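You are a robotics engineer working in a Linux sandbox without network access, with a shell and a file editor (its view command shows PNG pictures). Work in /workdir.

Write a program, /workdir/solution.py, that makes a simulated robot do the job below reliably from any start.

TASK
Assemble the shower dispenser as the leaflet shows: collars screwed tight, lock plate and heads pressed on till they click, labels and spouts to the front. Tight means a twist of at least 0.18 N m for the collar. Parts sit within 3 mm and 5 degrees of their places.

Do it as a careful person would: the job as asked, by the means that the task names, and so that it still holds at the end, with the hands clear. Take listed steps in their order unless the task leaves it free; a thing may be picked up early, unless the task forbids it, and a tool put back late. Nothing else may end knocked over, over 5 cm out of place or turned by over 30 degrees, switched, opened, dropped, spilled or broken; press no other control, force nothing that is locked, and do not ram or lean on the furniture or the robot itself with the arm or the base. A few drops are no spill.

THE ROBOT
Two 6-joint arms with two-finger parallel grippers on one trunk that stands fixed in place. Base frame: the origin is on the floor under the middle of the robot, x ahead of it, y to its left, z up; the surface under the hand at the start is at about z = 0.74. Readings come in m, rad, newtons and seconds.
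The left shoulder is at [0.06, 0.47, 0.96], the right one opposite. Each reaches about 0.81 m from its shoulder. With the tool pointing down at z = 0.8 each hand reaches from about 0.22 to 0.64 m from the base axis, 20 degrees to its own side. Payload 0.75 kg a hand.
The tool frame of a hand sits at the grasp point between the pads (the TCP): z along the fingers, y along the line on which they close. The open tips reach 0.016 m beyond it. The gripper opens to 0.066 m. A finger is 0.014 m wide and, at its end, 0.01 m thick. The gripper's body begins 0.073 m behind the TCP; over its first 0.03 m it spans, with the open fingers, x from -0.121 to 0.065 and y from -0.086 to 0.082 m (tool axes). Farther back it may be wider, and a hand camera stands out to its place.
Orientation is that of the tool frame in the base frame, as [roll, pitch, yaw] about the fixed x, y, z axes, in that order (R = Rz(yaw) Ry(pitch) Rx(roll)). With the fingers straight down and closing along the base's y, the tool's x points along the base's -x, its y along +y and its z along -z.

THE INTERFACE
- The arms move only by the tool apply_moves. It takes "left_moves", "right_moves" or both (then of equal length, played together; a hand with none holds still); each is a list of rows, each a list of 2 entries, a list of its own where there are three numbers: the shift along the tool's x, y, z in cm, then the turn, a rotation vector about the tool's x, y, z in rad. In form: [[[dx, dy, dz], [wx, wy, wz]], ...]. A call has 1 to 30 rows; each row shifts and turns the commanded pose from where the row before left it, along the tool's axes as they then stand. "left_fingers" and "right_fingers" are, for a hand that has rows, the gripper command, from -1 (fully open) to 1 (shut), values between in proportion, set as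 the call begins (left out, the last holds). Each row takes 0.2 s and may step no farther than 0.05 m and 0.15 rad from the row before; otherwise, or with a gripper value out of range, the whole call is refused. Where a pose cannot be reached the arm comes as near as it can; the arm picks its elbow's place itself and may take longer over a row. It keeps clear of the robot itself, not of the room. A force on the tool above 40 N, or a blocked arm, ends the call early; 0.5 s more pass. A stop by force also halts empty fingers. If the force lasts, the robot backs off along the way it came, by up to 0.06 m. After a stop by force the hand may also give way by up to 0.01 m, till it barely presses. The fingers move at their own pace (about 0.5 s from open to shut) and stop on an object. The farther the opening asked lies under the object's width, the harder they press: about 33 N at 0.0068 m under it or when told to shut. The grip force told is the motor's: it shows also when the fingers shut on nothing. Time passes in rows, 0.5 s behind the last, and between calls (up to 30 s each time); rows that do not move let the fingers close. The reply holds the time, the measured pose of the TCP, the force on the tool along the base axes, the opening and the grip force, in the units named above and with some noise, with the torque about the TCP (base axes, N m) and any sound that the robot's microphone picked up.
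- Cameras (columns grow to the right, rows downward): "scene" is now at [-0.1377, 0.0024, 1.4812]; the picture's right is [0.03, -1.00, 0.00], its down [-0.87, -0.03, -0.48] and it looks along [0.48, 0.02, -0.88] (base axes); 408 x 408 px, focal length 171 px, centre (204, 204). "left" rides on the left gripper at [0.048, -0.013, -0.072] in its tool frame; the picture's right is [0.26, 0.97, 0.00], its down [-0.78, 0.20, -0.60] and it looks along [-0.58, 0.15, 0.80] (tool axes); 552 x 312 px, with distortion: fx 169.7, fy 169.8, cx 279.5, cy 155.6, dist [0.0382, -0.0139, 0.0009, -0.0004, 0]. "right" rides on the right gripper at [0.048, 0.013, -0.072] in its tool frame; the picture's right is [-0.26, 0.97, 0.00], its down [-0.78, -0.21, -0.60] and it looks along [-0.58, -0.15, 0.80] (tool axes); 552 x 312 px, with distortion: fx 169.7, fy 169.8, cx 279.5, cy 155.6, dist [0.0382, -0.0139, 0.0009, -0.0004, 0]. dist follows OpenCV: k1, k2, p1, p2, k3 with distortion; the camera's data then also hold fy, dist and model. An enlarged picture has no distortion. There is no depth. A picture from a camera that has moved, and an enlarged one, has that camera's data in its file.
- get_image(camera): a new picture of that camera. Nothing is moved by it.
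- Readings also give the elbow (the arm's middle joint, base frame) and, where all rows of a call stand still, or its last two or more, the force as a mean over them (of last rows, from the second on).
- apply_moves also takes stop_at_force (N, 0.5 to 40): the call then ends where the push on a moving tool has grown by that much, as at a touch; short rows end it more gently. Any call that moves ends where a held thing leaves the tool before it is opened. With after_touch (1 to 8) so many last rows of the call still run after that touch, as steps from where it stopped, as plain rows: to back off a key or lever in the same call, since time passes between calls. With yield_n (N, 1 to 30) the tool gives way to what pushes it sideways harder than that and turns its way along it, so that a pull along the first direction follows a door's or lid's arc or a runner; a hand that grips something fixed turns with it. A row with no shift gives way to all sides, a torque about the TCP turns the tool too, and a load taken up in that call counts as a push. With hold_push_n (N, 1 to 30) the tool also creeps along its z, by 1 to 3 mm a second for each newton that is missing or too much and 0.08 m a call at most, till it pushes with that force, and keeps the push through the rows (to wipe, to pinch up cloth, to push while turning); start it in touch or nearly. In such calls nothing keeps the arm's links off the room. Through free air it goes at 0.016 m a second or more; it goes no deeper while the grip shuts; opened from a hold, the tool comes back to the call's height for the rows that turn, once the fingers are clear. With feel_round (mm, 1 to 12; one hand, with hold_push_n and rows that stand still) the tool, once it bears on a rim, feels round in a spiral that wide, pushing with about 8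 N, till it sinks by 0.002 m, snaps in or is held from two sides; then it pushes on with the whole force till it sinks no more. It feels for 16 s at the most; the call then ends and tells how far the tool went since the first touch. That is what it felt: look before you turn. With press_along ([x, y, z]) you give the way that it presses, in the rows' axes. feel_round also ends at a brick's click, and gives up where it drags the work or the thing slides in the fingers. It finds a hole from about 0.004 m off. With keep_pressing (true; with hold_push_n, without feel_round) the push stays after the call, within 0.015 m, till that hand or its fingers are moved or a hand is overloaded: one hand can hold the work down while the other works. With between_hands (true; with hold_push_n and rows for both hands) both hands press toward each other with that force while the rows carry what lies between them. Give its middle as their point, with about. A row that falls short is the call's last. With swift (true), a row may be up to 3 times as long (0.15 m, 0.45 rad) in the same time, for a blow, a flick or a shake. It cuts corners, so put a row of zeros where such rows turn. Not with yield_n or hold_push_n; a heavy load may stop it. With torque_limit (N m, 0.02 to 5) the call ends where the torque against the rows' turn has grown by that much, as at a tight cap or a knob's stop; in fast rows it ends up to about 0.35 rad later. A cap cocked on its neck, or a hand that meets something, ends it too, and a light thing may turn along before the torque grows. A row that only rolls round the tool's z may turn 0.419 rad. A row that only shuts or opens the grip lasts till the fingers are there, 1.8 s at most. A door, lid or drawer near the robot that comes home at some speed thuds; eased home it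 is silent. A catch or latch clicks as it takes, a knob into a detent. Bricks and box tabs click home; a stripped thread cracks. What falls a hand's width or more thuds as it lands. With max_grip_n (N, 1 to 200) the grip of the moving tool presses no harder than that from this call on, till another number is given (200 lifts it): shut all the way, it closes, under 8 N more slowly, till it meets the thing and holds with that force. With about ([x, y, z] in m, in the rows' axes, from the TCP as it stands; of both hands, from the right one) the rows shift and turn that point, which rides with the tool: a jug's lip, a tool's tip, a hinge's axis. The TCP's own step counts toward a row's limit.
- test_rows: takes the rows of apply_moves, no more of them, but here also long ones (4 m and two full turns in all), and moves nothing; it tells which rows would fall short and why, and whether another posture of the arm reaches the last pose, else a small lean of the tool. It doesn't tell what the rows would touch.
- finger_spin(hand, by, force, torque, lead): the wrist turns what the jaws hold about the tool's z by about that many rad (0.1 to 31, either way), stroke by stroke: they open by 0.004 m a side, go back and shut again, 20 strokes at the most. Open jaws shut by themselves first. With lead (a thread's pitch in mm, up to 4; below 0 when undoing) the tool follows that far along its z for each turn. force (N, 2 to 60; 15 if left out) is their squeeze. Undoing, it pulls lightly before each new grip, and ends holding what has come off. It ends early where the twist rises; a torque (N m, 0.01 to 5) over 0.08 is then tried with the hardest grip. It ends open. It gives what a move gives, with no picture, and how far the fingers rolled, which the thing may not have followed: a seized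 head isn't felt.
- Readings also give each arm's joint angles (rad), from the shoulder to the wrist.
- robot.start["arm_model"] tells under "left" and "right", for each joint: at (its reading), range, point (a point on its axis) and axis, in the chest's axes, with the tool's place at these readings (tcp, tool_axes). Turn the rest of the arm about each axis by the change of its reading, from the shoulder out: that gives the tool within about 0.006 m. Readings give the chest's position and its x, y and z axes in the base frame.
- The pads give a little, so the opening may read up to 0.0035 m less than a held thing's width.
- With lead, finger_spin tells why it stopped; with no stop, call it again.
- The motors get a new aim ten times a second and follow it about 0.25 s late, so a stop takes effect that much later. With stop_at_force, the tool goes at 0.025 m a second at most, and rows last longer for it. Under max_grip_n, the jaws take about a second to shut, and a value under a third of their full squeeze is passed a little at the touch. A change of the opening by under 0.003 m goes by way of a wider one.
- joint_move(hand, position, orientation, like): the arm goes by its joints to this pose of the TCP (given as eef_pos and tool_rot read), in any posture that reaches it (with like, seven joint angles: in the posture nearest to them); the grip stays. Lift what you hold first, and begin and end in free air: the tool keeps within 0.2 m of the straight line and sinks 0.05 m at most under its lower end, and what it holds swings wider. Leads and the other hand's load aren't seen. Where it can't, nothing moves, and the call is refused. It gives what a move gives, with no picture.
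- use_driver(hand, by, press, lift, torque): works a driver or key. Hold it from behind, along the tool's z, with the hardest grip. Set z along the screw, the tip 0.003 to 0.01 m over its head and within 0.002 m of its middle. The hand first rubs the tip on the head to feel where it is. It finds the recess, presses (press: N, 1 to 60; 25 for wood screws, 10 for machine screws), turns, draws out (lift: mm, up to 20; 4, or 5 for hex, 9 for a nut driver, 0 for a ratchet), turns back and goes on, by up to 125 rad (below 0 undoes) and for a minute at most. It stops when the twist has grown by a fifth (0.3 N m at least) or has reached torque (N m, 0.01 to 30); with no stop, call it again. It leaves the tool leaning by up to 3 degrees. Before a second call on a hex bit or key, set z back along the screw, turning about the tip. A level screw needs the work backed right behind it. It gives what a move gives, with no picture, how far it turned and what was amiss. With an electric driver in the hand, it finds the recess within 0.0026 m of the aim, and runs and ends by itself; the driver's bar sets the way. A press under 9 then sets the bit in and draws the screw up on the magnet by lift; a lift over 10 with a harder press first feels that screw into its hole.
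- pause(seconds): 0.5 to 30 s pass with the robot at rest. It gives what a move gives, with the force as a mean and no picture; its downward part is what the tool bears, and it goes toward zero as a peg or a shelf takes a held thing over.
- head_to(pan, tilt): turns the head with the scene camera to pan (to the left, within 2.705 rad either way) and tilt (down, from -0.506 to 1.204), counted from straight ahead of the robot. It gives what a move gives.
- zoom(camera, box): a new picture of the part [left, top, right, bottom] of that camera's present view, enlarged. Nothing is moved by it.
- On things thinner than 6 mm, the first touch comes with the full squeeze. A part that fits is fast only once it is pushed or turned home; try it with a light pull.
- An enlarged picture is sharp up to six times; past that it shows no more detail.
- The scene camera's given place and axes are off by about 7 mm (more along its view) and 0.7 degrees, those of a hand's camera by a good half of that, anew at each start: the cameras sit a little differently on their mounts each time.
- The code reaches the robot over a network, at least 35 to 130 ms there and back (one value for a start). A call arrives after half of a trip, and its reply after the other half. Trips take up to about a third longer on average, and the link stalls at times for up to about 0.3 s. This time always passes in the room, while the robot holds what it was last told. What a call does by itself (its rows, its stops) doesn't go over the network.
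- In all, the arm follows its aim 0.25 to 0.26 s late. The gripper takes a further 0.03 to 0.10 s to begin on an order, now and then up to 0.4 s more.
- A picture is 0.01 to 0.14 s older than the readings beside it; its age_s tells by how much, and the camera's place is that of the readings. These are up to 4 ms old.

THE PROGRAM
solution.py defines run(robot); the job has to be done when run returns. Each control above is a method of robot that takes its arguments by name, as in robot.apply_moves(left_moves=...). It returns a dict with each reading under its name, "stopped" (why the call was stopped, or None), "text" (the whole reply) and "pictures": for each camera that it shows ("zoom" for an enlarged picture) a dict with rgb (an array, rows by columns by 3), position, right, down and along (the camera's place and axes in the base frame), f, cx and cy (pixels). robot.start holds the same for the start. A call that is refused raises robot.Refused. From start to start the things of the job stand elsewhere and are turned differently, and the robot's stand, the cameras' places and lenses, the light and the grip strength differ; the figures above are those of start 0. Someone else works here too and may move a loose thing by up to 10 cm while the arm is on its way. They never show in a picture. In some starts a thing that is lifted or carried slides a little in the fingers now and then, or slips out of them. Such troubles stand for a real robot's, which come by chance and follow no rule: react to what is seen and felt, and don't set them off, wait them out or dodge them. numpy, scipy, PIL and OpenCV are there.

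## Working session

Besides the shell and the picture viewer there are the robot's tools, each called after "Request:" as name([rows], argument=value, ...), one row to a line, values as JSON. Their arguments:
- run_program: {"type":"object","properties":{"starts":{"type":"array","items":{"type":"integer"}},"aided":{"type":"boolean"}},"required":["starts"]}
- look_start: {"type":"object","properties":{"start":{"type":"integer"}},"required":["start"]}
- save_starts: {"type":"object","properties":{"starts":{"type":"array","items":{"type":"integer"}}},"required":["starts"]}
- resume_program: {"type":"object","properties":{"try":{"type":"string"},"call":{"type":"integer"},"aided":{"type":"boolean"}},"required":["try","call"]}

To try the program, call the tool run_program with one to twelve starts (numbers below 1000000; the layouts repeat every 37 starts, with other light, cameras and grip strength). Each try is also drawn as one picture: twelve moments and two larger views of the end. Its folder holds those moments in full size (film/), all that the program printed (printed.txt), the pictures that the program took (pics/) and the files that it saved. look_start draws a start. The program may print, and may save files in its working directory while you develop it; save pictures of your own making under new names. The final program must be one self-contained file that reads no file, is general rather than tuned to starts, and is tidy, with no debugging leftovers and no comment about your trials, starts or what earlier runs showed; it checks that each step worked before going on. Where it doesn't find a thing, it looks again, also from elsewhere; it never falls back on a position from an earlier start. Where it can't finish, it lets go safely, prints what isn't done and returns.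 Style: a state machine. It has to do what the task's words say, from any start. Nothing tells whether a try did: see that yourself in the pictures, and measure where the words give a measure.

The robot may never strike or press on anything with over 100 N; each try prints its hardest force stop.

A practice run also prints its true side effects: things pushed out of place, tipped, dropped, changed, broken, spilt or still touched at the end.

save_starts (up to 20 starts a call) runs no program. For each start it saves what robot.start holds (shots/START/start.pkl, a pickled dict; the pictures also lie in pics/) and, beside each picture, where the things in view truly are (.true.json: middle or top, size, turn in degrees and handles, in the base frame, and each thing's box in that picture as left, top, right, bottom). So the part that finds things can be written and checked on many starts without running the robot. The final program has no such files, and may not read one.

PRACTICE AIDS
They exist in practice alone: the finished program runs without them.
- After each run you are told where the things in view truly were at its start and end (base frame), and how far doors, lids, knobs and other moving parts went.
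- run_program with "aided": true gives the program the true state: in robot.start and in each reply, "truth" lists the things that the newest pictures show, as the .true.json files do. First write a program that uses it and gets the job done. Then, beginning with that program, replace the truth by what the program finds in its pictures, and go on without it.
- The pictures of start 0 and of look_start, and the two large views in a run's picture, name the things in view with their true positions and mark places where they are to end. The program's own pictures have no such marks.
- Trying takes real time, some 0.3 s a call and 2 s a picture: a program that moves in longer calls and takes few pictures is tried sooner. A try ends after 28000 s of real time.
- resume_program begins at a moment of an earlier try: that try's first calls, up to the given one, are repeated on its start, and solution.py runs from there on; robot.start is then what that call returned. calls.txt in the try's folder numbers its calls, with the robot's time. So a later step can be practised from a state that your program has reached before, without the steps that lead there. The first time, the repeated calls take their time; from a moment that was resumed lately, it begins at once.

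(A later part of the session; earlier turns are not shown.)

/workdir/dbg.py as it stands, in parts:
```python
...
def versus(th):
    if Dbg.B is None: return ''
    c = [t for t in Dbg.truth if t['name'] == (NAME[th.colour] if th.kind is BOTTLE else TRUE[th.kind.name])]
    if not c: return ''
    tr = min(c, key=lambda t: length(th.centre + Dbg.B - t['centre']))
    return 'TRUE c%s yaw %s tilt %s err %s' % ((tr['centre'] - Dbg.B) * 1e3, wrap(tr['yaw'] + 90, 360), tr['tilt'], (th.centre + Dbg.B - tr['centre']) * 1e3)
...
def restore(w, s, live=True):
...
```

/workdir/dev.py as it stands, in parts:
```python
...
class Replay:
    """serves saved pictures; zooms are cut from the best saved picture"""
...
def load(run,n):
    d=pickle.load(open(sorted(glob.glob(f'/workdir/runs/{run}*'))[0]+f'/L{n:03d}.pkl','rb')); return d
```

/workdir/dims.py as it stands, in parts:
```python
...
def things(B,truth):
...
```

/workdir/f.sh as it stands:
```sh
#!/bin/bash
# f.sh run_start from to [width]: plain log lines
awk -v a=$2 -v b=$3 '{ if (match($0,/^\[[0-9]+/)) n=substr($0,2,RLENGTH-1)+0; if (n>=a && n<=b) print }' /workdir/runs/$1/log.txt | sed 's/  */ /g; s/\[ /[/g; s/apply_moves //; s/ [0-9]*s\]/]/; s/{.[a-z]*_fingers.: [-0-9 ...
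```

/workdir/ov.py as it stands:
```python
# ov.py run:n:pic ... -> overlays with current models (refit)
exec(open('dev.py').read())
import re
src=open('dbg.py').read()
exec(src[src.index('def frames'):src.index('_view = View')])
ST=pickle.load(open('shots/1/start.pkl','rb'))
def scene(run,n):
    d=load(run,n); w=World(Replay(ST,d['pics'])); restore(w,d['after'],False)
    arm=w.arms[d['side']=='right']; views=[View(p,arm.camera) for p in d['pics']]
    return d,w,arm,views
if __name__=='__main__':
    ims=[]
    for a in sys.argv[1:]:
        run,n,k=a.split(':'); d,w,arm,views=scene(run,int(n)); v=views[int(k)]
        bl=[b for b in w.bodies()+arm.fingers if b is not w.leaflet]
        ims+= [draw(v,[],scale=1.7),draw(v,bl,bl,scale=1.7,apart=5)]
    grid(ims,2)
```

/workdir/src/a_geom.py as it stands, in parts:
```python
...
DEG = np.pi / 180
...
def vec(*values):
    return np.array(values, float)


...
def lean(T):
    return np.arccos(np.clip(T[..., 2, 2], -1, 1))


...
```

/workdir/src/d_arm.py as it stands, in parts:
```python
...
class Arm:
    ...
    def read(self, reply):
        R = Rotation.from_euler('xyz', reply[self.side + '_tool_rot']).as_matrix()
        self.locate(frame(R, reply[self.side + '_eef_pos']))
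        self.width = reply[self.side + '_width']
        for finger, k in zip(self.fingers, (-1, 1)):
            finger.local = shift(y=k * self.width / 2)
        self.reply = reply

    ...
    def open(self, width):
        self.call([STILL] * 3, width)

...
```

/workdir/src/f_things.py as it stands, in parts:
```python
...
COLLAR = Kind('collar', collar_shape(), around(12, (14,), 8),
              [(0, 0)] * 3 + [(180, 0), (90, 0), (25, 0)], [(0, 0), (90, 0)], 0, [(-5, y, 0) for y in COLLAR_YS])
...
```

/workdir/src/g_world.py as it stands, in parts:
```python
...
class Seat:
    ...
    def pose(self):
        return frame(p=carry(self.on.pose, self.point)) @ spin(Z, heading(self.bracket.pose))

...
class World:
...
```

```bash
cd /workdir && grep "left_fingers': 1.0\|right_fingers': 1.0" runs/032_start114/log.txt | awk '{print $(NF-2), $NF}' | tr '\n' ';' | cut -c1-400; echo; grep -B3 -A3 "force" runs/032_start139/log.txt | cut -c1-260 | head -30; grep -B3 -A3 "force" runs/032_start114/log.txt | cut -c1-260 | head -30; python ov.py 032_start139:17:0 032_start139:18:0 032_start139:17:1
```

```text
49.9 23;21.9 23;52.9 22;53.8 22;52.6 22;52.7 23;52.7 24;52.2 23;49.7 22;49.7 23;10.7 23;10.6 23;10.6 22;31.1 23;30.1 23;30.9 23;31.2 23;31.5 23;30.6 23;31.0 23;30.9 23;31.1 23;31.4 23;30.9 23;30.2 23;45.4 23;23.3 23;23.6 23;23.3 23;

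[982 1242s]   press [ 1.5  0.1 -0.9 -0.2 -0.2  0.1] F [ 7.3 17.9 22. ] clicks 2
[983 1243s]     apply_moves r 2  F [ -2.6 -10.   20.6] M 0.09 w 23.4 g 32  
[983 1243s]   press [ 1.5 -0.1 -1.  -0.2 -0.2  0.4] F [ -2.6 -10.   20.6] clicks 2
[984 1245s]     apply_moves r 2  F [-0.4 -1.2  0.5] M 0.03 w 23.4 g 33 stopped in row 2 (right hand): the force on the tool passed its limit at 40 N (the readings are from after the stop); the commanded pose is now the measured one stops so far: 1, the hardest
[984 1245s]   press [ 1.5  0.  -0.7 -0.2 -0.4  0.3] F [-0.4 -1.2  0.5] clicks 2
[985 1245s]     apply_moves r 1  F [ 0.2 -0.5 -0.4] M 0.05 w 23.4 g 33  stops so far: 1, the hardest at 40 N
[986 1247s]     apply_moves r 5  F [ 0.8  3.  -7.2] M 0.02 w 23.4 g 32  stops so far: 1, the hardest at 40 N
[1247 1653s]   press [ 0.1 -0.1 -0.7 -0.2 -0.2  0.4] F [ 0.8  1.6 27.6] clicks 4
[1248 1654s]     apply_moves r 2  F [-0.1 -0.6 30.7] M 0.05 w 6.7 g 0  
[1248 1654s]   press [ 0.1 -0.1 -0.8 -0.2 -0.2  0.2] F [-0.1 -0.6 30.7] clicks 4
[1249 1655s]     apply_moves r 2  F [-0.5  0.5  2.6] M -0.01 w 6.7 g 0 stopped in row 2 (right hand): the force on the tool passed its limit at 40 N (the readings are from after the stop); the commanded pose is now the measured one stops so far: 1, the hardest
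[1249 1655s]   press [-0.2 -0.1 -0.4 -0.1 -0.1  0.3] F [-0.5  0.5  2.6] clicks 4
[1250 1656s]     apply_moves r 1  F [ 0.4 -0.2  1.6] M -0.02 w 6.7 g 1  stops so far: 1, the hardest at 40 N
[1251 1658s]     apply_moves r 7  F [-0.2 -0.7 -6. ] M 0.02 w 6.6 g 0  stops so far: 1, the hardest at 40 N
```

View /workdir/v/a.png

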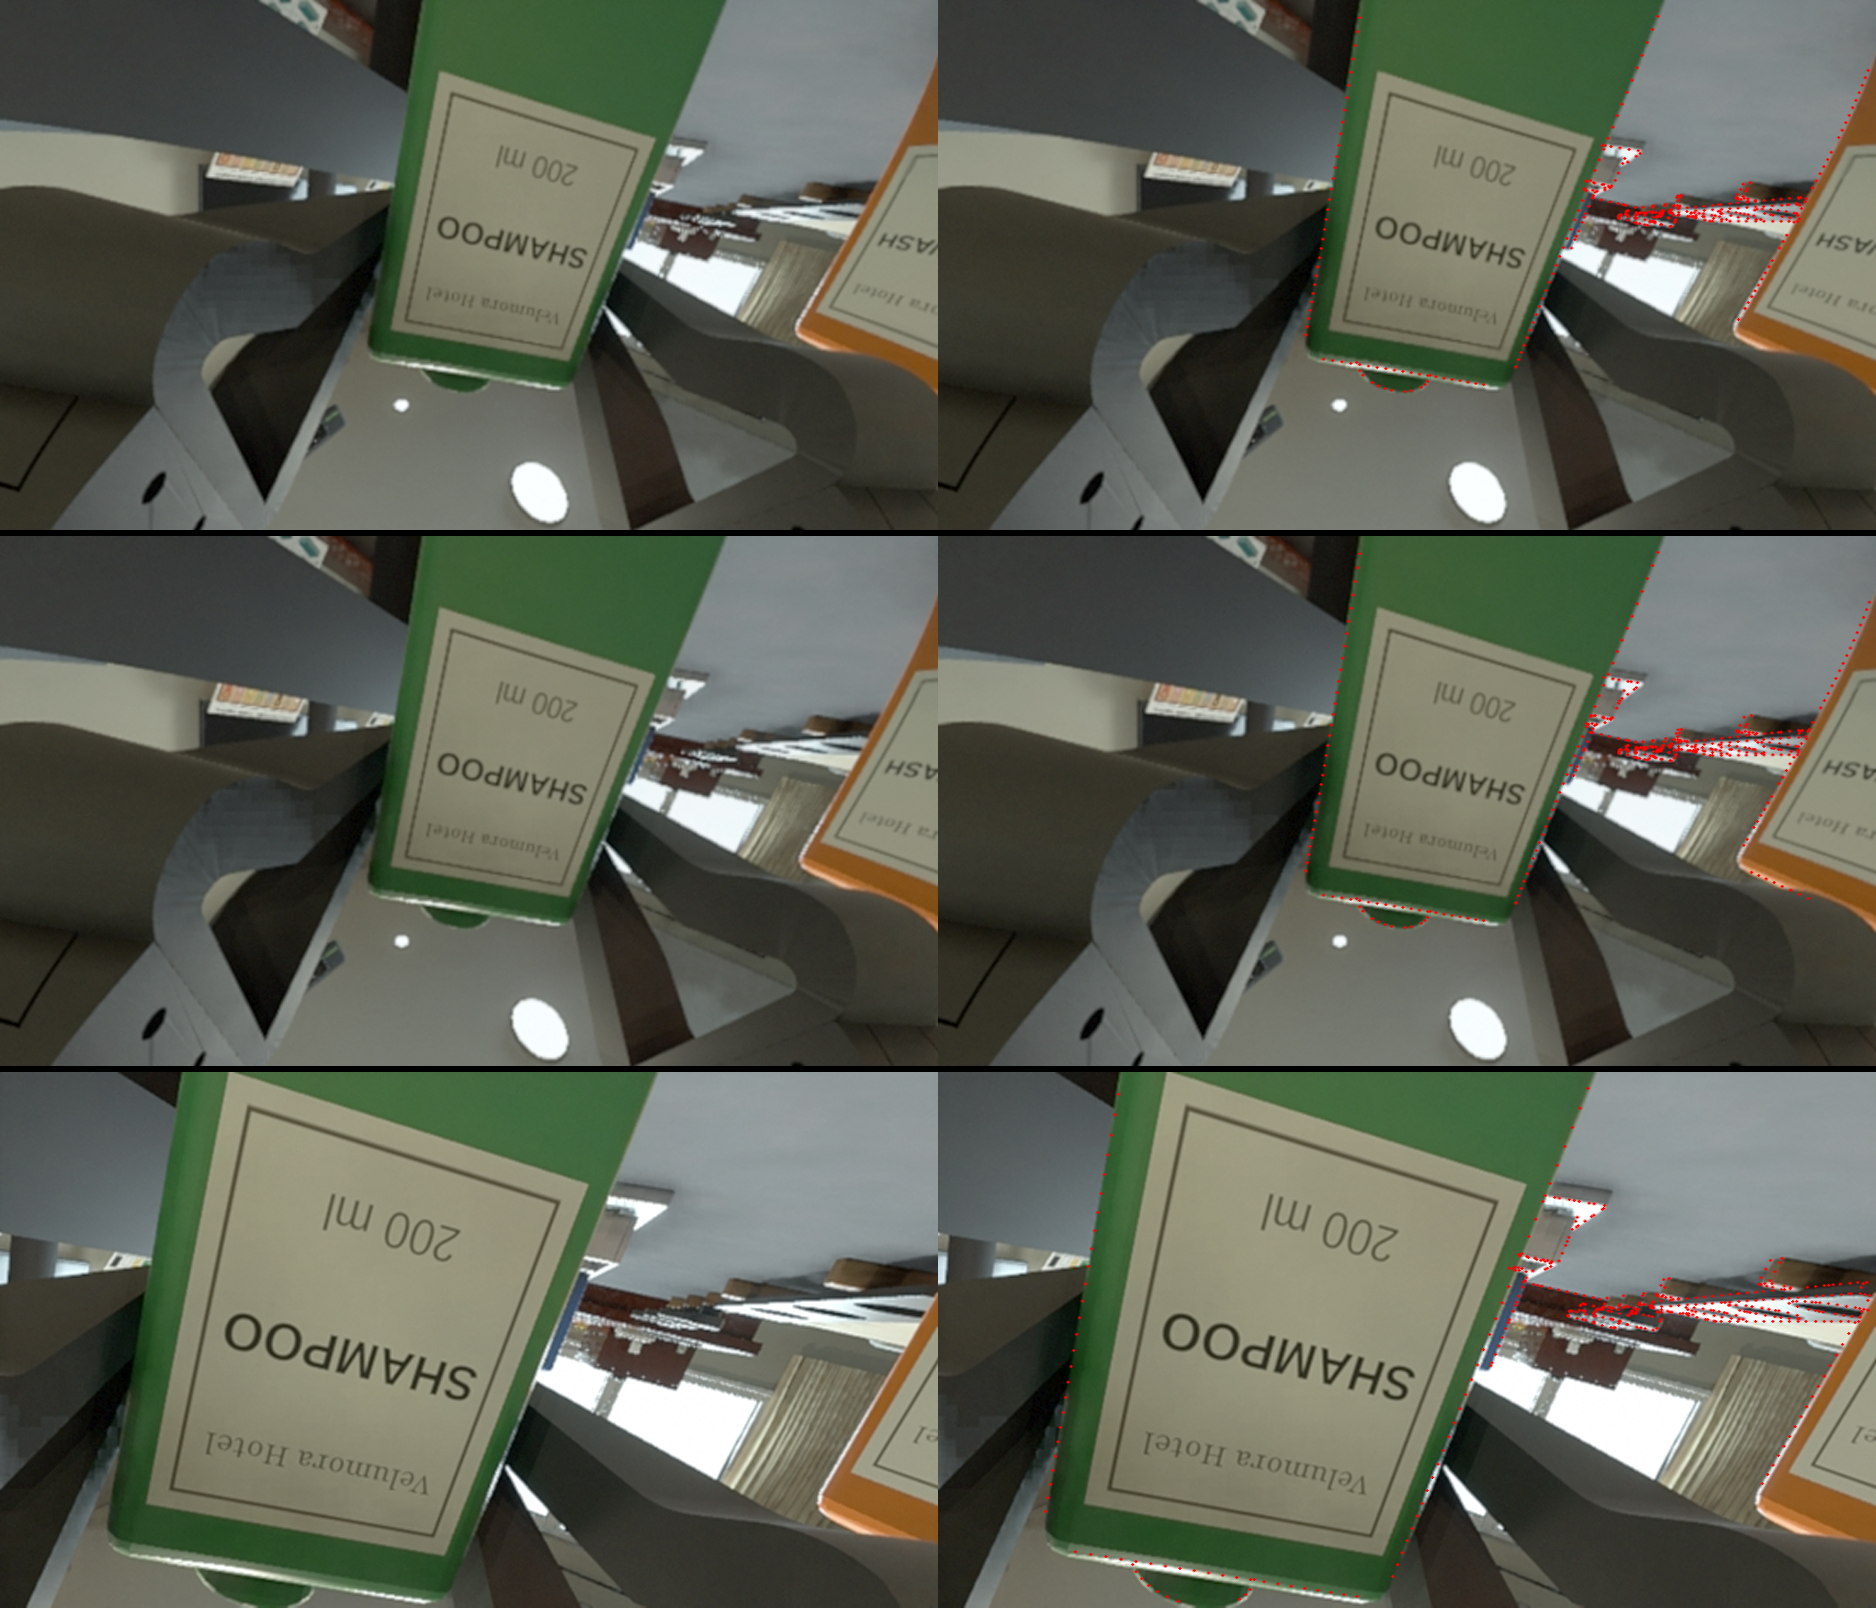

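```bash
cd /workdir && ./f.sh 032_start139 966 1003 190 | grep -v "^\[[0-9]*\] [lr] [0-9]* F.* g [0-9]* *\(stops so.*\)\?$" | grep -v "pump cr"; ./f.sh 032_start162 895 1020 190 | grep -v "^\[[0-9]*\] [lr] [0-9]* F.* g [0-9]* *$" | grep -v "head cr\|settle\|SURVEY"
```

```text
[970] settle False [0.2 1.3 -0.3 0.1 -0.1 -0. ] -> [1.1 0.3 2.3 0.2 -0.3 0.1]
[972] LOOK 129 right tool [-3.9 66.7 170.7] moved [0.5 -0.3 -0.1 -0.1 0. -0.1] board 0.76 153 br [0.9 -0. -0.3]
[972] head cr 0.59 c[-14.7 68.1 160.9] yaw -0.4 lean 0.5 TRUE c[-15. 68. 159.] yaw 0.0 tilt 2 err [0.3 0.1 1.9] inhand [-7. 0.5 19.2 28.5 -1.1 -49.7]
[975] settle True [0.5 1.1 2.4 0.4 -0.3 0.1] -> [0. -0.2 0.2 -0. -0.1 -0.2]
[976] glide True [0. -0.1 -8. -0. -0.1 -0.2] -> [-0.5 -0.8 -2.7 -0.2 0.2 -0.3]
[977] glide True [-0.5 -0.8 -6. -0.2 0.2 -0.3] -> [-1.2 -2.3 -5.9 -0.5 0.6 -0.5]
[978] glide True [-1.2 -2.3 -8. -0.5 0.6 -0.5] -> [-1.4 -2.7 -7.6 -0.5 0.9 -0.7]
[979] BRACKET [1. -1. 0.] 0.0
[979] r 2 {'hold_push_n': 12, 'feel_round': 4, 'press_along': [-0.5133553755144392, 0.02108041101651027, 0.8579171724017459]} F [-0.8 -3.1 -0.4] M 0.01 w 23.4 g 33 stopped in row 2 (right ha
[980] press [1.2 0.2 -0.7 -0.3 -0. -0.2] F [-3.2 -12.8 9.1] clicks 2
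[981] press [1.6 0.5 -0.9 -0. -0.1 0.1] F [5.7 14.7 18.4] clicks 2
[982] press [1.5 0.1 -0.9 -0.2 -0.2 0.1] F [7.3 17.9 22. ] clicks 2
[983] press [1.5 -0.1 -1. -0.2 -0.2 0.4] F [-2.6 -10. 20.6] clicks 2
[984] r 2 F [-0.4 -1.2 0.5] M 0.03 w 23.4 g 33 stopped in row 2 (right hand): the force on the tool passed its limit at 40 N (the readings are from after the stop)
[984] press [1.5 0. -0.7 -0.2 -0.4 0.3] F [-0.4 -1.2 0.5] clicks 2
[986] glide True [0. 0. 31.9 0. 0. 0. ] -> [0.3 1.3 4.5 0.3 -0.1 0.2]
[988] LOOK 130 right tool [10.1 77.7 168.4] moved [0.6 -0.4 -0.1 -0.1 0. -0. ] board 0.83 205 br [0.8 -0.1 -0.3]
[988] head cr 0.61 c[-0.2 79. 158.4] yaw -0.5 lean 2.0 TRUE c[0. 79. 158.] yaw 0.0 tilt 0 err [-0.2 0. 0.4] inhand [-6.9 0.6 19. 29. -1.2 -49.4]
[996] settle False [-14.2 -9.5 4.4 1.5 1.3 0.2] -> [0.1 1.5 1.7 0.3 -0.2 0.2]
[998] LOOK 131 right tool [-2.7 66.2 171.6] moved [1. -0. 0.3 -0.2 0.3 -0.1] board 0.80 165 br [0.9 -0.2 -0.4]
[998] head cr 0.56 c[-13.4 67.7 161.9] yaw -0.5 lean 0.8 TRUE c[-14. 67. 161.] yaw 0.0 tilt 2 err [0.6 0.7 0.9] inhand [-7. 0.6 19. 29.1 -1.3 -49.3]
[896] RELOCATED plate [-0.5 0.1 -7.6 -0.5 4.2 0.1]
[896] LOOK 115 left tool [1.9 108.3 130.7] moved [0.3 0.3 0. 0.1 0.1 0.1] board 0.86 208 br [0.9 -0.1 -0.3]
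[896] plate cr 0.51 c[1.1 -0.6 135.3] yaw -0.9 lean 4.6 TRUE c[4. 2. 146.] yaw 0.0 tilt 12 err [-2.9 -2.6 -10.7] inhand [108.8 -0. -7.6 -7.4 -7.5 -56.3]
[906] LOOK 116 left tool [0.3 108.2 132.2] moved [0.1 0.2 -0.1 0. -0. -0. ] board 0.88 218 br [0.9 -0.1 -0.3]
[906] plate cr 0.50 c[0.2 -0.6 128.2] yaw -0.5 lean 0.3 TRUE c[3. 1. 139.] yaw 1.0 tilt 8 err [-2.8 -1.6 -10.8] inhand [108.7 -0.1 -7.2 -7.3 -7.7 -56.3]
[908] glide True [-0.9 0.1 -8.1 -0.1 -0. 0.3] -> [-1.3 -0.6 -1. -0.1 0.2 -0.4]
[909] glide True [-1.3 -0.6 -8.2 -0.1 0.2 -0.4] -> [-1.4 0.1 -3.7 0.2 0.4 -0.1]
[910] glide True [-1.4 0.1 -7.6 0.2 0.4 -0.1] -> [-1.3 0.7 -4.9 0.4 0.4 -0.1]
[911] glide True [0. 0. 14.3 0. 0. 0. ] -> [1.8 -0.9 1.9 -0.3 -0.3 -0.1]
[913] RELOCATED plate [-1. -0. -9.2 -1.3 4.8 0.1]
[913] LOOK 117 left tool [-0.4 109.8 129.2] moved [-0.1 0.4 0. 0. 0. 0. ] board 0.80 218 br [0.9 -0.2 -0.3]
[913] plate cr 0.49 c[-0.3 1.6 134.6] yaw -0.6 lean 5.4 TRUE c[2. 4. 147.] yaw 1.0 tilt 14 err [-2.3 -2.4 -12.4] inhand [107.2 -0.8 -16.7 -12.2 -9.6 -55.2]
[923] LOOK 118 left tool [1.8 106.2 133.8] moved [0.1 0.1 0.2 -0.1 0. 0.1] board 0.87 214 br [0.9 -0.2 -0.3]
[923] plate cr 0.50 c[2.6 -2.3 130.5] yaw -0.1 lean 0.4 TRUE c[5. -1. 142.] yaw 1.0 tilt 8 err [-2.4 -1.3 -11.5] inhand [107.3 -0.7 -17. -12.2 -9.6 -55.1]
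[928] LOOK 119 left tool [1. 107.9 131.7] moved [0.4 0.1 0.1 0.1 -0.1 0. ] board 0.84 225 br [0.8 -0.3 -0.3]
[928] plate cr 0.49 c[1.5 -0.6 127.5] yaw -0.2 lean 0.2 TRUE c[4. 1. 138.] yaw 1.0 tilt 8 err [-2.5 -1.6 -10.5] inhand [107.4 -0.6 -17.3 -12.3 -9.6 -55.1]
[931] glide True [-0.4 0. -7.9 0. 0.1 0.1] -> [-0.4 0. -1.3 0.1 0.3 0. ]
[932] glide True [-0.4 0. -7.7 0.1 0.3 0. ] -> [-0.8 -0.1 -3.5 0.1 0.4 -0.3]
[933] glide True [-0.8 -0.1 -5.8 0.1 0.4 -0.3] -> [-0.6 0.2 -3.8 -0. 0.3 -0.2]
[934] glide True [-0.6 0.2 -6.6 -0. 0.3 -0.2] -> [0.1 0.6 -1.9 -0.1 0.1 0.2]
[935] glide True [0.1 0.6 -1.9 -0.1 0.1 0.2] -> [0.8 0.9 -1.2 0.1 -0. 0.1]
[937] RELOCATED plate [-7. -2.1 -16.7 -3.4 10.7 -0. ]
[937] LOOK 120 left tool [-0. 106.9 111.2] moved [0.2 0.2 -0.3 0.1 -0.1 0. ] board 0.84 231 br [0.7 -0.3 -0. ]
[937] plate cr 0.78 c[0.2 2.3 126.7] yaw -1.4 lean 11.9 TRUE c[2. 1. 127.] yaw 0.0 tilt 13 err [-1.8 1.3 -0.3] inhand [99.8 -3.6 -35.1 -22.7 -13.4 -50.9]
[938] glide True [0. 0. 0.8 0. 0. 0. ] -> [0.8 0.1 1.1 0.1 -0.1 -0.1]
[940] LOOK 121 left tool [-0.5 107. 110.8] moved [0.3 0.2 -0.1 0.1 -0.1 0. ] board 0.86 229 br [0.7 -0.3 -0. ]
[940] plate cr 0.81 c[0.4 2.1 126.4] yaw -1.1 lean 12.2 TRUE c[2. 1. 127.] yaw 0.0 tilt 13 err [-1.6 1.1 -0.6] inhand [100.1 -4. -35.3 -22.7 -14.1 -50.7]
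[950] LOOK 122 left tool [-0.4 106. 132.7] moved [0. 0.5 -0.1 0. -0.1 0.1] board 0.87 243 br [0.7 -0.6 -0. ]
[950] plate cr 0.85 c[0.9 -0.3 127.4] yaw -0.1 lean 0.9 TRUE c[2. -1. 127.] yaw 0.0 tilt 1 err [-1.1 0.7 0.4] inhand [100.4 -4.1 -35.3 -22.6 -14.4 -50.7]
[953] glide True [-0.2 0.2 -7.6 0.2 -0.1 0.1] -> [-0.1 0.1 -3.6 0.5 0.3 -0.1]
[954] glide True [-0.1 0.1 -9.1 0.5 0.3 -0.1] -> [-0.4 -0.1 -1. 0.2 0.3 -0.4]
[955] glide True [-0.4 -0.1 -5.6 0.2 0.3 -0.4] -> [-1.2 0.4 -3. 0.2 0.4 -0.3]
[956] glide True [-1.2 0.4 -6.7 0.2 0.4 -0.3] -> [-0.1 1.1 -2.2 0.3 0.6 -0.4]
[957] glide True [-0.1 1.1 -2.2 0.3 0.6 -0.4] -> [-0.3 1. -0.5 0. 0.3 0.1]
[959] RELOCATED plate [-3.3 -0.6 -6.5 -1.3 4. 0.2]
[959] LOOK 123 left tool [0.5 105.9 111.8] moved [0.3 0.2 -0. -0. 0. 0.1] board 0.88 238 br [0.8 -0.6 0.3]
[959] plate cr 0.87 c[1. 0.7 114.9] yaw -0.6 lean 4.5 TRUE c[2. -1. 114.] yaw 0.0 tilt 4 err [-1. 1.7 0.9] inhand [96.5 -5. -42.1 -26.3 -15.8 -48.4]
[960] glide True [0. 0. 12.7 0. 0. 0. ] -> [-0.3 -0.6 0.8 -0.2 0.1 -0.2]
[962] LOOK 124 left tool [0.9 106.7 123.6] moved [0.1 0.2 -0. 0.1 0. 0. ] board 0.88 242 br [0.7 -0.7 0.3]
[962] plate cr 0.86 c[1.6 1.1 125.9] yaw -0.4 lean 3.9 TRUE c[2. 0. 125.] yaw 0.0 tilt 4 err [-0.4 1.1 0.9] inhand [97. -4.9 -41.9 -26. -15.6 -48.6]
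[972] LOOK 125 left tool [-2.5 105.4 131.6] moved [0.1 0.3 -0.2 0. -0. 0. ] board 0.87 253 br [0.7 -0.8 0.3]
[972] plate cr 0.88 c[0. -0.6 126.7] yaw 0.5 lean 0.3 TRUE c[1. -1. 126.] yaw 1.0 tilt 1 err [-1. 0.4 0.7] inhand [97.5 -5. -42. -25.9 -15.7 -48.6]
[972] TROUBLE Trouble('the plate does not go into its place') 
[972] STATE recover plate
[973] glide True [0. 0. 30. 0. 0. 0.] -> [1.1 -1.7 3.6 -0.5 -0.3 0.1]
[973] STATE survey plate
[976] arrived left [-1.6 -0.5 0.6 0.4 0.7 -0.1]
[983] STATE carry plate
[986] arrived left [-3.2 1.1 1.7 -0.5 0.4 -0.1]
[988] LOOK 126 left tool [2.9 104.4 163.9] moved [0.1 -0.1 -0.3 0.1 -0. 0.1] board 0.82 210 br [1.2 -0.7 0.1]
[988] plate cr 0.90 c[5.3 -1.6 156.8] yaw 0.6 lean 1.5 TRUE c[6. -2. 156.] yaw 0.0 tilt 2 err [-0.7 0.4 0.8] inhand [98.3 -4.8 -40.7 -25. -16.2 -48.9]
[994] glide True [-0.6 -0.1 -34. 0.1 0. -0.1] -> [-0.7 0.6 -0.2 0.4 0.1 -0.2]
[996] LOOK 127 left tool [0.5 105.2 132. ] moved [0.1 0. -0.1 0.1 0. -0. ] board 0.90 241 br [0.8 -0.9 0.2]
[996] plate cr 0.88 c[2.5 -1. 128.1] yaw 0.3 lean 0.2 TRUE c[3. -2. 127.] yaw 0.0 tilt 0 err [-0.5 1. 1.1] inhand [98.4 -4.7 -40.5 -24.9 -16.2 -49. ]
[1006] LOOK 128 left tool [-1. 105.3 131.6] moved [0.2 0.2 -0.1 0. 0. -0. ] board 0.88 241 br [0.7 -1. 0.2]
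[1006] plate cr 0.90 c[0.3 -0.8 126.8] yaw -0.1 lean 0.2 TRUE c[1. -2. 126.] yaw 0.0 tilt 1 err [-0.7 1.2 0.8] inhand [98.4 -4.7 -40.2 -24.9 -16.2 -49. ]
[1006] STATE put_in plate
[1007] glide True [-0. 0. -8.3 -0.2 -0.1 0.3] -> [-0. 0.8 -1.4 0.1 -0.1 0.1]
[1008] glide True [-0. 0.8 -7.9 0.1 -0.1 0.1] -> [-0.8 0.8 -1.8 0.4 0.3 0. ]
[1009] glide True [-0.8 0.8 -5.3 0.4 0.3 0. ] -> [-0.5 0.1 -2.1 0.3 0.3 0.2]
[1010] glide True [-0.5 0.1 -4.4 0.3 0.3 0.2] -> [0.3 -0.3 -0.7 -0. -0. 0. ]
[1012] LOOK 129 left tool [-1.1 105.3 111.7] moved [0.2 -0.4 -0. 0. -0. 0.1] board 0.83 243 br [0.7 -0.5 0.3]
[1012] plate cr 0.88 c[1. -0.8 106.9] yaw 0.4 lean 0.3 TRUE c[1. -1. 107.] yaw 0.0 tilt 0 err [0. 0.2 -0.1] inhand [98.5 -4.7 -40. -24.7 -16.1 -49.1]
[1014] glide True [-12.2 -19.8 38.5 0. 0. 0. ] -> [-1. -2. 1.4 -0.1 0.1 -0.1]
[1014] STATE check plate
[1016] LOOK 130 left tool [-12.3 86.8 149.1] moved [0. -0.2 0. 0. 0. 0. ] board 0.83 277 br [0.8 -0.7 0.1]
[1016] plate cr 0.80 c[0.4 0.2 106.1] yaw -0.5 lean 1.3 TRUE c[1. -1. 105.] yaw 0.0 tilt 0 err [-0.6 1.2 1.1] 
[1016] MISFIT lock plate False [0.8 2.6 1.4]
[1016] STATE fasten 
[1019] arrived left [-1.8 -0.2 -2.1 0.1 0.1 -0.4]
```

```bash
cd /workdir && ./f.sh 032_start162 862 897 190 | grep -v "^\[[0-9]*\] [lr] [0-9]* F.* g [0-9]* *$" | grep -v "head cr\|SURVEY"; grep -H "feel_round" runs/02[6-9]*/log.txt runs/03*/log.txt | sed 's/{.*}//; s/runs.//; s/.log.txt//' | cut -c1-420
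```

```text
[862] settle True [-2.4 2.1 -1.4 0. 0.7 -0.2] -> [-0. -0.1 1.2 0.1 0.1 -0.1]
[864] LOOK 111 left tool [-0.2 110.1 132.2] moved [0.2 0.2 0.1 -0. 0.1 -0. ] board 0.86 200 br [0.5 0.1 -0.2]
[864] plate cr 0.83 c[0.7 0.6 126. ] yaw -0.0 lean 0.1 TRUE c[1. 1. 125.] yaw 0.0 tilt 0 err [-0.3 -0.4 1. ] inhand [108.3 -2.3 17.6 4.6 -8.6 -56.5]
[864] STATE put_in plate
[865] glide True [0.2 -0.3 -8.3 -0.1 -0. -0.2] -> [-0.6 0.4 -2.9 0.1 0.3 -0.2]
[866] glide True [-0.6 0.4 -7.7 0.1 0.3 -0.2] -> [-1.2 0.9 -2.2 0.1 0.4 -0.2]
[867] glide True [-1.2 0.9 -5.8 0.1 0.4 -0.2] -> [-1.2 0.7 -3.6 0.2 0.4 -0.3]
[868] glide True [-1.2 0.7 -6.6 0.2 0.4 -0.3] -> [-0.8 1. -5. 0.4 0.3 -0.3]
[869] glide True [0. 0. 15.3 0. 0. 0. ] -> [0.3 -2.7 2.9 -0.4 0.1 -0.1]
[871] RELOCATED plate [1.5 1.5 -14.4 0.7 7. 0.8]
[871] LOOK 112 left tool [0.3 111.9 129.7] moved [-0.3 0.4 -0. -0. 0. 0. ] board 0.85 208 br [0.5 0.2 -0.2]
[871] plate cr 0.62 c[-3.2 2.9 139.8] yaw -2.1 lean 7.9 TRUE c[0. 5. 147.] yaw -1.0 tilt 13 err [-3.2 -2.1 -7.2] inhand [109.6 -0.1 1.2 -3. -6.7 -56.8]
[878] settle True [3.7 -2.2 -12.3 7.6 2.1 2.1] -> [-0.2 0.1 -0.6 -0.1 -0.1 -0.3]
[880] LOOK 113 left tool [-0.6 110.2 132.8] moved [-0.2 0.6 0.2 0. 0. -0. ] board 0.86 213 br [0.6 0.1 -0.2]
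[880] plate cr 0.63 c[0.5 1.1 128. ] yaw 0.1 lean 0.3 TRUE c[3. 2. 135.] yaw 1.0 tilt 6 err [-2.5 -0.9 -7. ] inhand [109.4 -0.1 1.4 -3. -6.9 -56.8]
[888] settle False [0.2 -0.8 -0.5 -0.1 -0.3 -0.3] -> [0.2 -0.1 0.1 0. -0.1 0.1]
[890] LOOK 114 left tool [0.9 109.7 132. ] moved [0.6 0.1 -0. 0.1 -0. 0. ] board 0.86 214 br [0.7 0.1 -0.2]
[890] plate cr 0.65 c[1.1 0.6 127. ] yaw -0.4 lean 0.1 TRUE c[4. 1. 134.] yaw 1.0 tilt 6 err [-2.9 -0.4 -7. ] inhand [109.3 -0. 1.6 -3. -6.9 -56.8]
[891] glide True [-0.6 -0.3 -8.2 -0.1 -0. 0.1] -> [-0.8 0.5 -2.1 0.1 0.1 0.1]
[892] glide True [-0.8 0.5 -7.8 0.1 0.1 0.1] -> [-1.4 1.4 -4.2 0.3 0.2 0.2]
[893] glide True [-1.4 1.4 -7.4 0.3 0.2 0.2] -> [-1.4 1.7 -3.8 0.3 0.2 0.2]
[894] glide True [0. 0. 12.9 0. 0. 0. ] -> [0.1 -0.3 1. -0.2 -0. -0. ]
[896] RELOCATED plate [-0.5 0.1 -7.6 -0.5 4.2 0.1]
[896] LOOK 115 left tool [1.9 108.3 130.7] moved [0.3 0.3 0. 0.1 0.1 0.1] board 0.86 208 br [0.9 -0.1 -0.3]
[896] plate cr 0.51 c[1.1 -0.6 135.3] yaw -0.9 lean 4.6 TRUE c[4. 2. 146.] yaw 0.0 tilt 12 err [-2.9 -2.6 -10.7] inhand [108.8 -0. -7.6 -7.4 -7.5 -56.3]
028_start103:[949 1237s]     apply_moves r 2  F [0.1 0.1 0.8] M 0.03 w 23.3 g 33 stopped in row 2 (right hand): it sank and bears again, or is held from two sides; the commanded pose is now the measured one the right tool went since the first touch: [0.0009, -0.005, -0.0064] | stopped in row 2 (right hand): it sank and bears again, or is held from two sides; the commanded pose is now the measured one
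028_start85:[921 1269s]     apply_moves r 2  F [ -5.8 -13.4  -3.4] M 0.07 w 23.1 g 23 stopped in row 2 (right hand): it sank and bears again, or is held from two sides; the commanded pose is now the measured one the right tool went since the first touch: [-0.0002, -0.0002, -0.0056] | heard: snap | stopped in row 2 (right hand): it sank and bears again, or is held from two sides; the commanded pose is now the measured
028_start85:[1122 1564s]     apply_moves l 2  F [-1.6  0.4  1.2] M 0.03 w 23.5 g 24 stopped in row 2 (left hand): it sank and bears again, or is held from two sides; the commanded pose is now the measured one the left tool went since the first touch: [0.0026, -0.0018, -0.0055] | stopped in row 2 (left hand): it sank and bears again, or is held from two sides; the commanded pose is now the measured one
028_start91:[806 1054s]     apply_moves r 2  F [1.  2.8 1.8] M -0.01 w 23.5 g 27 stopped in row 2 (right hand): it sank and bears again, or is held from two sides; the commanded pose is now the measured one the right tool went since the first touch: [0.0005, 0.0007, -0.0064] | heard: snap | stopped in row 2 (right hand): it sank and bears again, or is held from two sides; the commanded pose is now the measured one
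030_start4:[362 465s]     apply_moves r 2  F [0.8 0.7 7.9] M 0.04 w 23.5 g 32  the right tool went since the first touch: [-0.0004, -0.002, 0.0001]
030_start4:[383 489s]     apply_moves r 2  F [ 0.2 -0.9 -0.5] M -0.04 w 23.5 g 32 stopped in row 2 (right hand): it sank and bears again, or is held from two sides; the commanded pose is now the measured one the right tool went since the first touch: [0.0, -0.005, -0.0105] | heard: snap | stopped in row 2 (right hand): it sank and bears again, or is held from two sides; the commanded pose is now the measured one
031_start117:[1097 1467s]     apply_moves r 2  F [-1.  -5.   0.6] M 0.06 w 23.2 g 33 stopped in row 2 (right hand): it sank and bears again, or is held from two sides; the commanded pose is now the measured one the right tool went since the first touch: [-0.0023, -0.0028, -0.0108] | heard: snap | stopped in row 2 (right hand): it sank and bears again, or is held from two sides; the commanded pose is now the measured 
031_start125:[1031 1306s]     apply_moves r 2  F [ 5.  11.2 13.8] M 0.00 w 23.2 g 33  the right tool went since the first touch: [0.0011, 0.0029, 0.0002]
031_start125:[1045 1333s]     apply_moves r 2  F [2.6 2.3 9.7] M -0.02 w 23.2 g 33  the right tool went since the first touch: [0.0004, 0.0, 0.0004]
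031_start125:[1063 1362s]     apply_moves r 2  F [-3.8 -4.6 12.8] M 0.14 w 23.2 g 33  the right tool went since the first touch: [0.0014, 0.0035, 0.0007]
031_start125:[1074 1386s]     apply_moves r 2  F [ 5.9 12.6 12.1] M -0.09 w 23.2 g 33  the right tool went since the first touch: [0.0009, 0.0015, 0.0004]
031_start125:[1104 1424s]     apply_moves r 2  F [ 9.4 16.1 11.3] M -0.10 w 23.3 g 33  the right tool went since the first touch: [0.0001, -0.0007, 0.0004]
031_start125:[1183 1512s]     apply_moves r 2  F [ 6.9 10.8 13.5] M 0.05 w 23.3 g 33  the right tool went since the first touch: [0.0009, 0.0038, 0.0003]
031_start125:[1205 1545s]     apply_moves r 2  F [-1.6 -9.9 10.1] M 0.18 w 23.3 g 33  the right tool went since the first touch: [0.0015, 0.0039, -0.0002]
031_start125:[1249 1594s]     apply_moves r 2  F [ -3.  -11.9  10.9] M 0.16 w 23.3 g 33  the right tool went since the first touch: [0.0009, 0.0026, -0.0005]
031_start125:[1288 1640s]     apply_moves r 2  F [-0.1 -9.3 12.8] M -0.01 w 23.3 g 33  the right tool went since the first touch: [-0.0004, -0.0013, -0.0004] | stops so far: 1, the hardest at 40 N
031_start125:[1324 1684s]     apply_moves r 2  F [ -1.8 -17.6  10.9] M 0.24 w 23.3 g 34  the right tool went since the first touch: [0.0007, 0.0036, 0.001] | stops so far: 1, the hardest at 40 N
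031_start130:[796 1010s]     apply_moves r 2  F [3.5 5.5 3.7] M 0.01 w 22.9 g 33 stopped in row 2 (right hand): it sank and bears again, or is held from two sides; the commanded pose is now the measured one the right tool went since the first touch: [-0.0027, 0.0, -0.0097] | heard: snap | stopped in row 2 (right hand): it sank and bears again, or is held from two sides; the commanded pose is now the measured one
031_start130:[838 1060s]     apply_moves r 2  F [-0.3  0.   1.3] M -0.04 w 22.9 g 34 stopped in row 2 (right hand): it sank and bears again, or is held from two sides; the commanded pose is now the measured one the right tool went since the first touch: [-0.0004, 0.0002, -0.0056] | heard: snap | stopped in row 2 (right hand): it sank and bears again, or is held from two sides; the commanded pose is now the measured o
032_start135:[884 1109s]     apply_moves r 2  F [0.9 2.5 1.5] M 0.02 w 23.1 g 33 stopped in row 2 (right hand): it sank and bears again, or is held from two sides; the commanded pose is now the measured one the right tool went since the first touch: [0.0005, 0.0004, -0.0063] | heard: snap | stopped in row 2 (right hand): it sank and bears again, or is held from two sides; the commanded pose is now the measured one
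032_start139:[939 1194s]     apply_moves r 2  F [ 4.   8.3 10.4] M 0.07 w 23.4 g 33  the right tool went since the first touch: [0.0005, -0.0008, -0.0002]
032_start139:[979 1240s]     apply_moves r 2  F [-0.8 -3.1 -0.4] M 0.01 w 23.4 g 33 stopped in row 2 (right hand): it sank and bears again, or is held from two sides; the commanded pose is now the measured one the right tool went since the first touch: [0.0104, 0.0089, -0.0254] | stopped in row 2 (right hand): it sank and bears again, or is held from two sides; the commanded pose is now the measured one
032_start139:[1009 1274s]     apply_moves r 2  F [-1.6 -6.3 -0.6] M -0.01 w 23.4 g 33 stopped in row 2 (right hand): it sank and bears again, or is held from two sides; the commanded pose is now the measured one the right tool went since the first touch: [0.0033, 0.0066, -0.0097] | stops so far: 1, the hardest at 40 N | stopped in row 2 (right hand): it sank and bears again, or is held from two sides; the commanded p
032_start139:[1035 1312s]     apply_moves r 2  F [ 3.6 14.1 12.1] M 0.14 w 23.2 g 32  the right tool went since the first touch: [-0.0002, -0.0009, -0.0002] | stops so far: 1, the hardest at 40 N
032_start162:[1190 1474s]     apply_moves l 2  F [ 4.6 -3.6  1.7] M 0.04 w 23.3 g 23 stopped in row 2 (left hand): it sank and bears again, or is held from two sides; the commanded pose is now the measured one the left tool went since the first touch: [-0.0044, 0.0018, -0.006] | stopped in row 2 (left hand): it sank and bears again, or is held from two sides; the commanded pose is now the measured one
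```

```bash
cd /workdir && cat > t33.py <<'EOF'
exec(open('ov.py').read().split("if __name__")[0])
for a in sys.argv[1:]:
    run,ns=a.split(':')
    for n in eval(ns):
        d=load(run,n); w=World(Replay(ST,d['pics'])); restore(w,d['after'],False)
        t=w.things[d['focus'][0]]
        print(n,d['call'],'held',t.name,t.pose[:3,3]*1e3,'lean %.1f'%(lean(t.pose)/DEG), versus(t) if 0 else '')
        print('    est',[(x.name[:2],np.round(x.pose[:2,3]*1e3,1).tolist()) for x in w.things if x.seat and x.kind in (COLLAR,)],[np.round(s.pose[:2,3]*1e3,1).tolist() for s in w.steps[-1]], 'br',np.round(w.bracket.pose[:2,3]*1e3,1))
        print('    true',[(x['name'][:9],np.round((vec(*x['centre'])-d['B'])*1e3,1).tolist()) for x in d['truth'] if x['name'] in('collar','pump','pump head','lock plate','dispenser bracket') and abs(x['centre'][0]-d['B'][0])<.03])
EOF
python t33.py 032_start162:[111] "032_start139:[122,123,129,131,133,135]"; grep "LOOK\|heard" runs/032_start139/log.txt | awk -F'[][ ]' '$2>930 && $2<1075' | cut -c1-110
```

```text
111 864 held plate [  0.68   0.65 123.47] lean 0.1 
    est [('co', [0.4, -0.1]), ('co', [0.4, 63.7]), ('co', [0.4, -64.5])] [[0.4, 63.3], [0.2, -0.2], [0.5, -64.2]] br [0.5 0.1]
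    true [('pump', [1.0, 63.0, 86.0]), ('pump', [1.0, -65.0, 86.0]), ('collar', [1.0, -65.0, 112.0]), ('collar', [1.0, -1.0, 112.0]), ('collar', [1.0, 63.0, 112.0]), ('lock plat', [1.0, 1.0, 125.0]), ('dispenser', [1.0, -1.0, 56.0])]
122 916 held head [ -71.97 -290.45    0.04] lean 0.1 
    est [('co', [1.7, 63.3]), ('co', [0.6, -63.7]), ('co', [0.9, 0.2])] [[1.4, 63.2], [1.1, 0.0], [0.9, -63.9]] br [ 0.9 -0.1]
    true [('pump', [2.0, 63.0, 86.0]), ('pump', [2.0, -1.0, 86.0]), ('pump', [2.0, -65.0, 86.0]), ('collar', [2.0, 63.0, 112.0]), ('pump head', [-12.0, 0.0, 146.0]), ('collar', [1.0, -64.0, 112.0]), ('collar', [2.0, -1.0, 112.0]), ('pump head', [-12.0, -65.0, 147.0]), ('lock plat', [2.0, -1.0, 104.0]), ('dispenser', [2.0, -1.0, 56.0])]
123 926 held head [  4.43  61.04 177.22] lean 1.1 
    est [('co', [1.1, 64.2]), ('co', [0.6, -64.3]), ('co', [0.7, -0.3])] [[0.9, 63.9], [0.9, -0.5], [0.9, -64.4]] br [ 0.7 -0.7]
    true [('pump', [2.0, 63.0, 86.0]), ('pump', [2.0, -1.0, 86.0]), ('pump', [2.0, -65.0, 86.0]), ('collar', [2.0, 63.0, 112.0]), ('pump head', [-12.0, 0.0, 146.0]), ('collar', [1.0, -64.0, 112.0]), ('pump head', [-10.0, 61.0, 188.0]), ('collar', [2.0, -1.0, 112.0]), ('pump head', [-12.0, -65.0, 147.0]), ('lock plat', [2.0, -1.0, 104.0]), ('dispenser', [2.0, -1.0, 56.0])]
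129 972 held head [ -0.83  67.96 150.59] lean 0.5 
    est [('co', [-0.8, 71.2]), ('co', [0.5, -63.7]), ('co', [0.9, 0.3])] [[-0.3, 69.1], [1.0, 0.2], [0.7, -63.7]] br [ 0.9 -0. ]
    true [('pump', [1.0, 63.0, 86.0]), ('pump', [2.0, 0.0, 86.0]), ('pump', [2.0, -65.0, 86.0]), ('collar', [2.0, 63.0, 112.0]), ('pump head', [-12.0, 0.0, 146.0]), ('collar', [1.0, -64.0, 112.0]), ('pump head', [-15.0, 68.0, 159.0]), ('collar', [2.0, -1.0, 112.0]), ('pump head', [-12.0, -65.0, 147.0]), ('lock plat', [2.0, 0.0, 104.0]), ('dispenser', [2.0, 0.0, 56.0])]
131 998 held head [  0.45  67.46 151.57] lean 0.8 
    est [('co', [-0.2, 71.0]), ('co', [0.3, -63.9]), ('co', [0.8, 0.1])] [[0.4, 68.6], [0.9, 0.0], [0.5, -63.9]] br [ 0.9 -0.2]
    true [('pump', [0.0, 63.0, 86.0]), ('pump', [1.0, -1.0, 86.0]), ('pump', [1.0, -65.0, 86.0]), ('collar', [1.0, 63.0, 112.0]), ('pump head', [-12.0, 0.0, 146.0]), ('collar', [1.0, -64.0, 112.0]), ('pump head', [-14.0, 67.0, 161.0]), ('collar', [1.0, -1.0, 112.0]), ('pump head', [-12.0, -65.0, 147.0]), ('lock plat', [1.0, -1.0, 104.0]), ('dispenser', [1.0, -1.0, 56.0])]
133 1022 held head [  2.73  72.72 147.24] lean 8.3 
    est [('co', [-0.7, 69.1]), ('co', [0.2, -64.6]), ('co', [0.6, -0.6])] [[0.8, 67.3], [0.7, -0.7], [0.3, -64.7]] br [ 0.7 -0.9]
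    true [('pump', [0.0, 63.0, 86.0]), ('pump', [1.0, -1.0, 86.0]), ('pump', [1.0, -65.0, 86.0]), ('collar', [1.0, 63.0, 112.0]), ('pump head', [-12.0, 0.0, 146.0]), ('collar', [1.0, -64.0, 112.0]), ('pump head', [-9.0, 72.0, 160.0]), ('collar', [1.0, -1.0, 112.0]), ('pump head', [-12.0, -65.0, 147.0]), ('lock plat', [1.0, -1.0, 104.0]), ('dispenser', [1.0, -1.0, 56.0])]
135 1038 held head [  0.14  64.36 146.31] lean 0.7 
    est [('co', [1.0, 64.8]), ('co', [1.0, -65.0]), ('co', [1.1, -1.0])] [[2.2, 63.9], [1.2, -1.1], [1.1, -65.1]] br [ 1.7 -1.3]
    true [('pump', [1.0, 64.0, 86.0]), ('pump', [1.0, -1.0, 86.0]), ('pump', [1.0, -65.0, 86.0]), ('collar', [2.0, 63.0, 112.0]), ('pump head', [-12.0, 0.0, 146.0]), ('collar', [1.0, -64.0, 112.0]), ('pump head', [-13.0, 63.0, 156.0]), ('collar', [1.0, -1.0, 112.0]), ('pump head', [-12.0, -65.0, 147.0]), ('lock plat', [1.0, -1.0, 104.0]), ('dispenser', [1.0, -1.0, 56.0])]
[934 1173s] LOOK 125 right  tool [ -2.2  63.9 176.4] moved [ 0.   0.2 -0.  -0.2 -0.1 -0. ] board 0.82 204 br [
[942 1195s] LOOK 126 right  tool [ -4.7  65.  167.6] moved [ 0.3 -0.4  0.1 -0.1 -0.   0. ] board 0.83 167 br [
[952 1201s] LOOK 127 right  tool [ -3.8  64.5 171.3] moved [ 0.2 -0.5  0.7 -0.2  0.1  0. ] board 0.81 158 br [
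[962 1209s] LOOK 128 right  tool [ -3.6  65.9 173.5] moved [ 0.3 -0.3 -0.1 -0.1  0.1 -0.1] board 0.80 155 br [
[972 1216s] LOOK 129 right  tool [ -3.9  66.7 170.7] moved [ 0.5 -0.3 -0.1 -0.1  0.  -0.1] board 0.76 153 br [
[988 1247s] LOOK 130 right  tool [ 10.1  77.7 168.4] moved [ 0.6 -0.4 -0.1 -0.1  0.  -0. ] board 0.83 205 br [
[998 1254s] LOOK 131 right  tool [ -2.7  66.2 171.6] moved [ 1.  -0.   0.3 -0.2  0.3 -0.1] board 0.80 165 br [
[1019 1282s] LOOK 132 right  tool [  1.3  72.4 152.7] moved [ 0.5 -0.5  0.2 -0.3  0.2 -0.1] board 0.79 151 br 
[1022 1285s] LOOK 133 right  tool [ -0.2  72.  163.8] moved [-0.2 -0.1 -0.1  0.1 -0.1  0.1] board 0.83 170 br 
[1028 1289s] LOOK 134 right  tool [ -4.7  63.6 168.7] moved [-0.4 -0.7  0.3  0.1 -0.2 -0.1] board 0.72 238 br 
[1038 1313s] LOOK 135 right  tool [ -4.8  62.2 162.4] moved [ 0.9  0.4  0.6 -0.2  0.1  0. ] board 0.75 203 br 
[1046 1318s] LOOK 136 right  tool [ -2.6  62.4 168.4] moved [-0.4 -0.1 -0.3 -0.1 -0.1  0.1] board 0.69 251 br 
[1056 1328s]     apply_moves r 2  F [ 2.7 11.1 13.7] M -0.07 w 23.2 g 33  heard: snap | stops so far: 1, the h
[1061 1334s] LOOK 137 right  tool [-28.7  48.2 185.8] moved [-0.1 -1.1 -0.5 -0.  -0.1  0. ] board 0.71 260 br 
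[1070 1352s] LOOK 138 left  tool [  1.2  62.5 218.5] moved [ 0.1 -0.9 -0.2 -0.1  0.   0.1] board 0.68 278 br [
```

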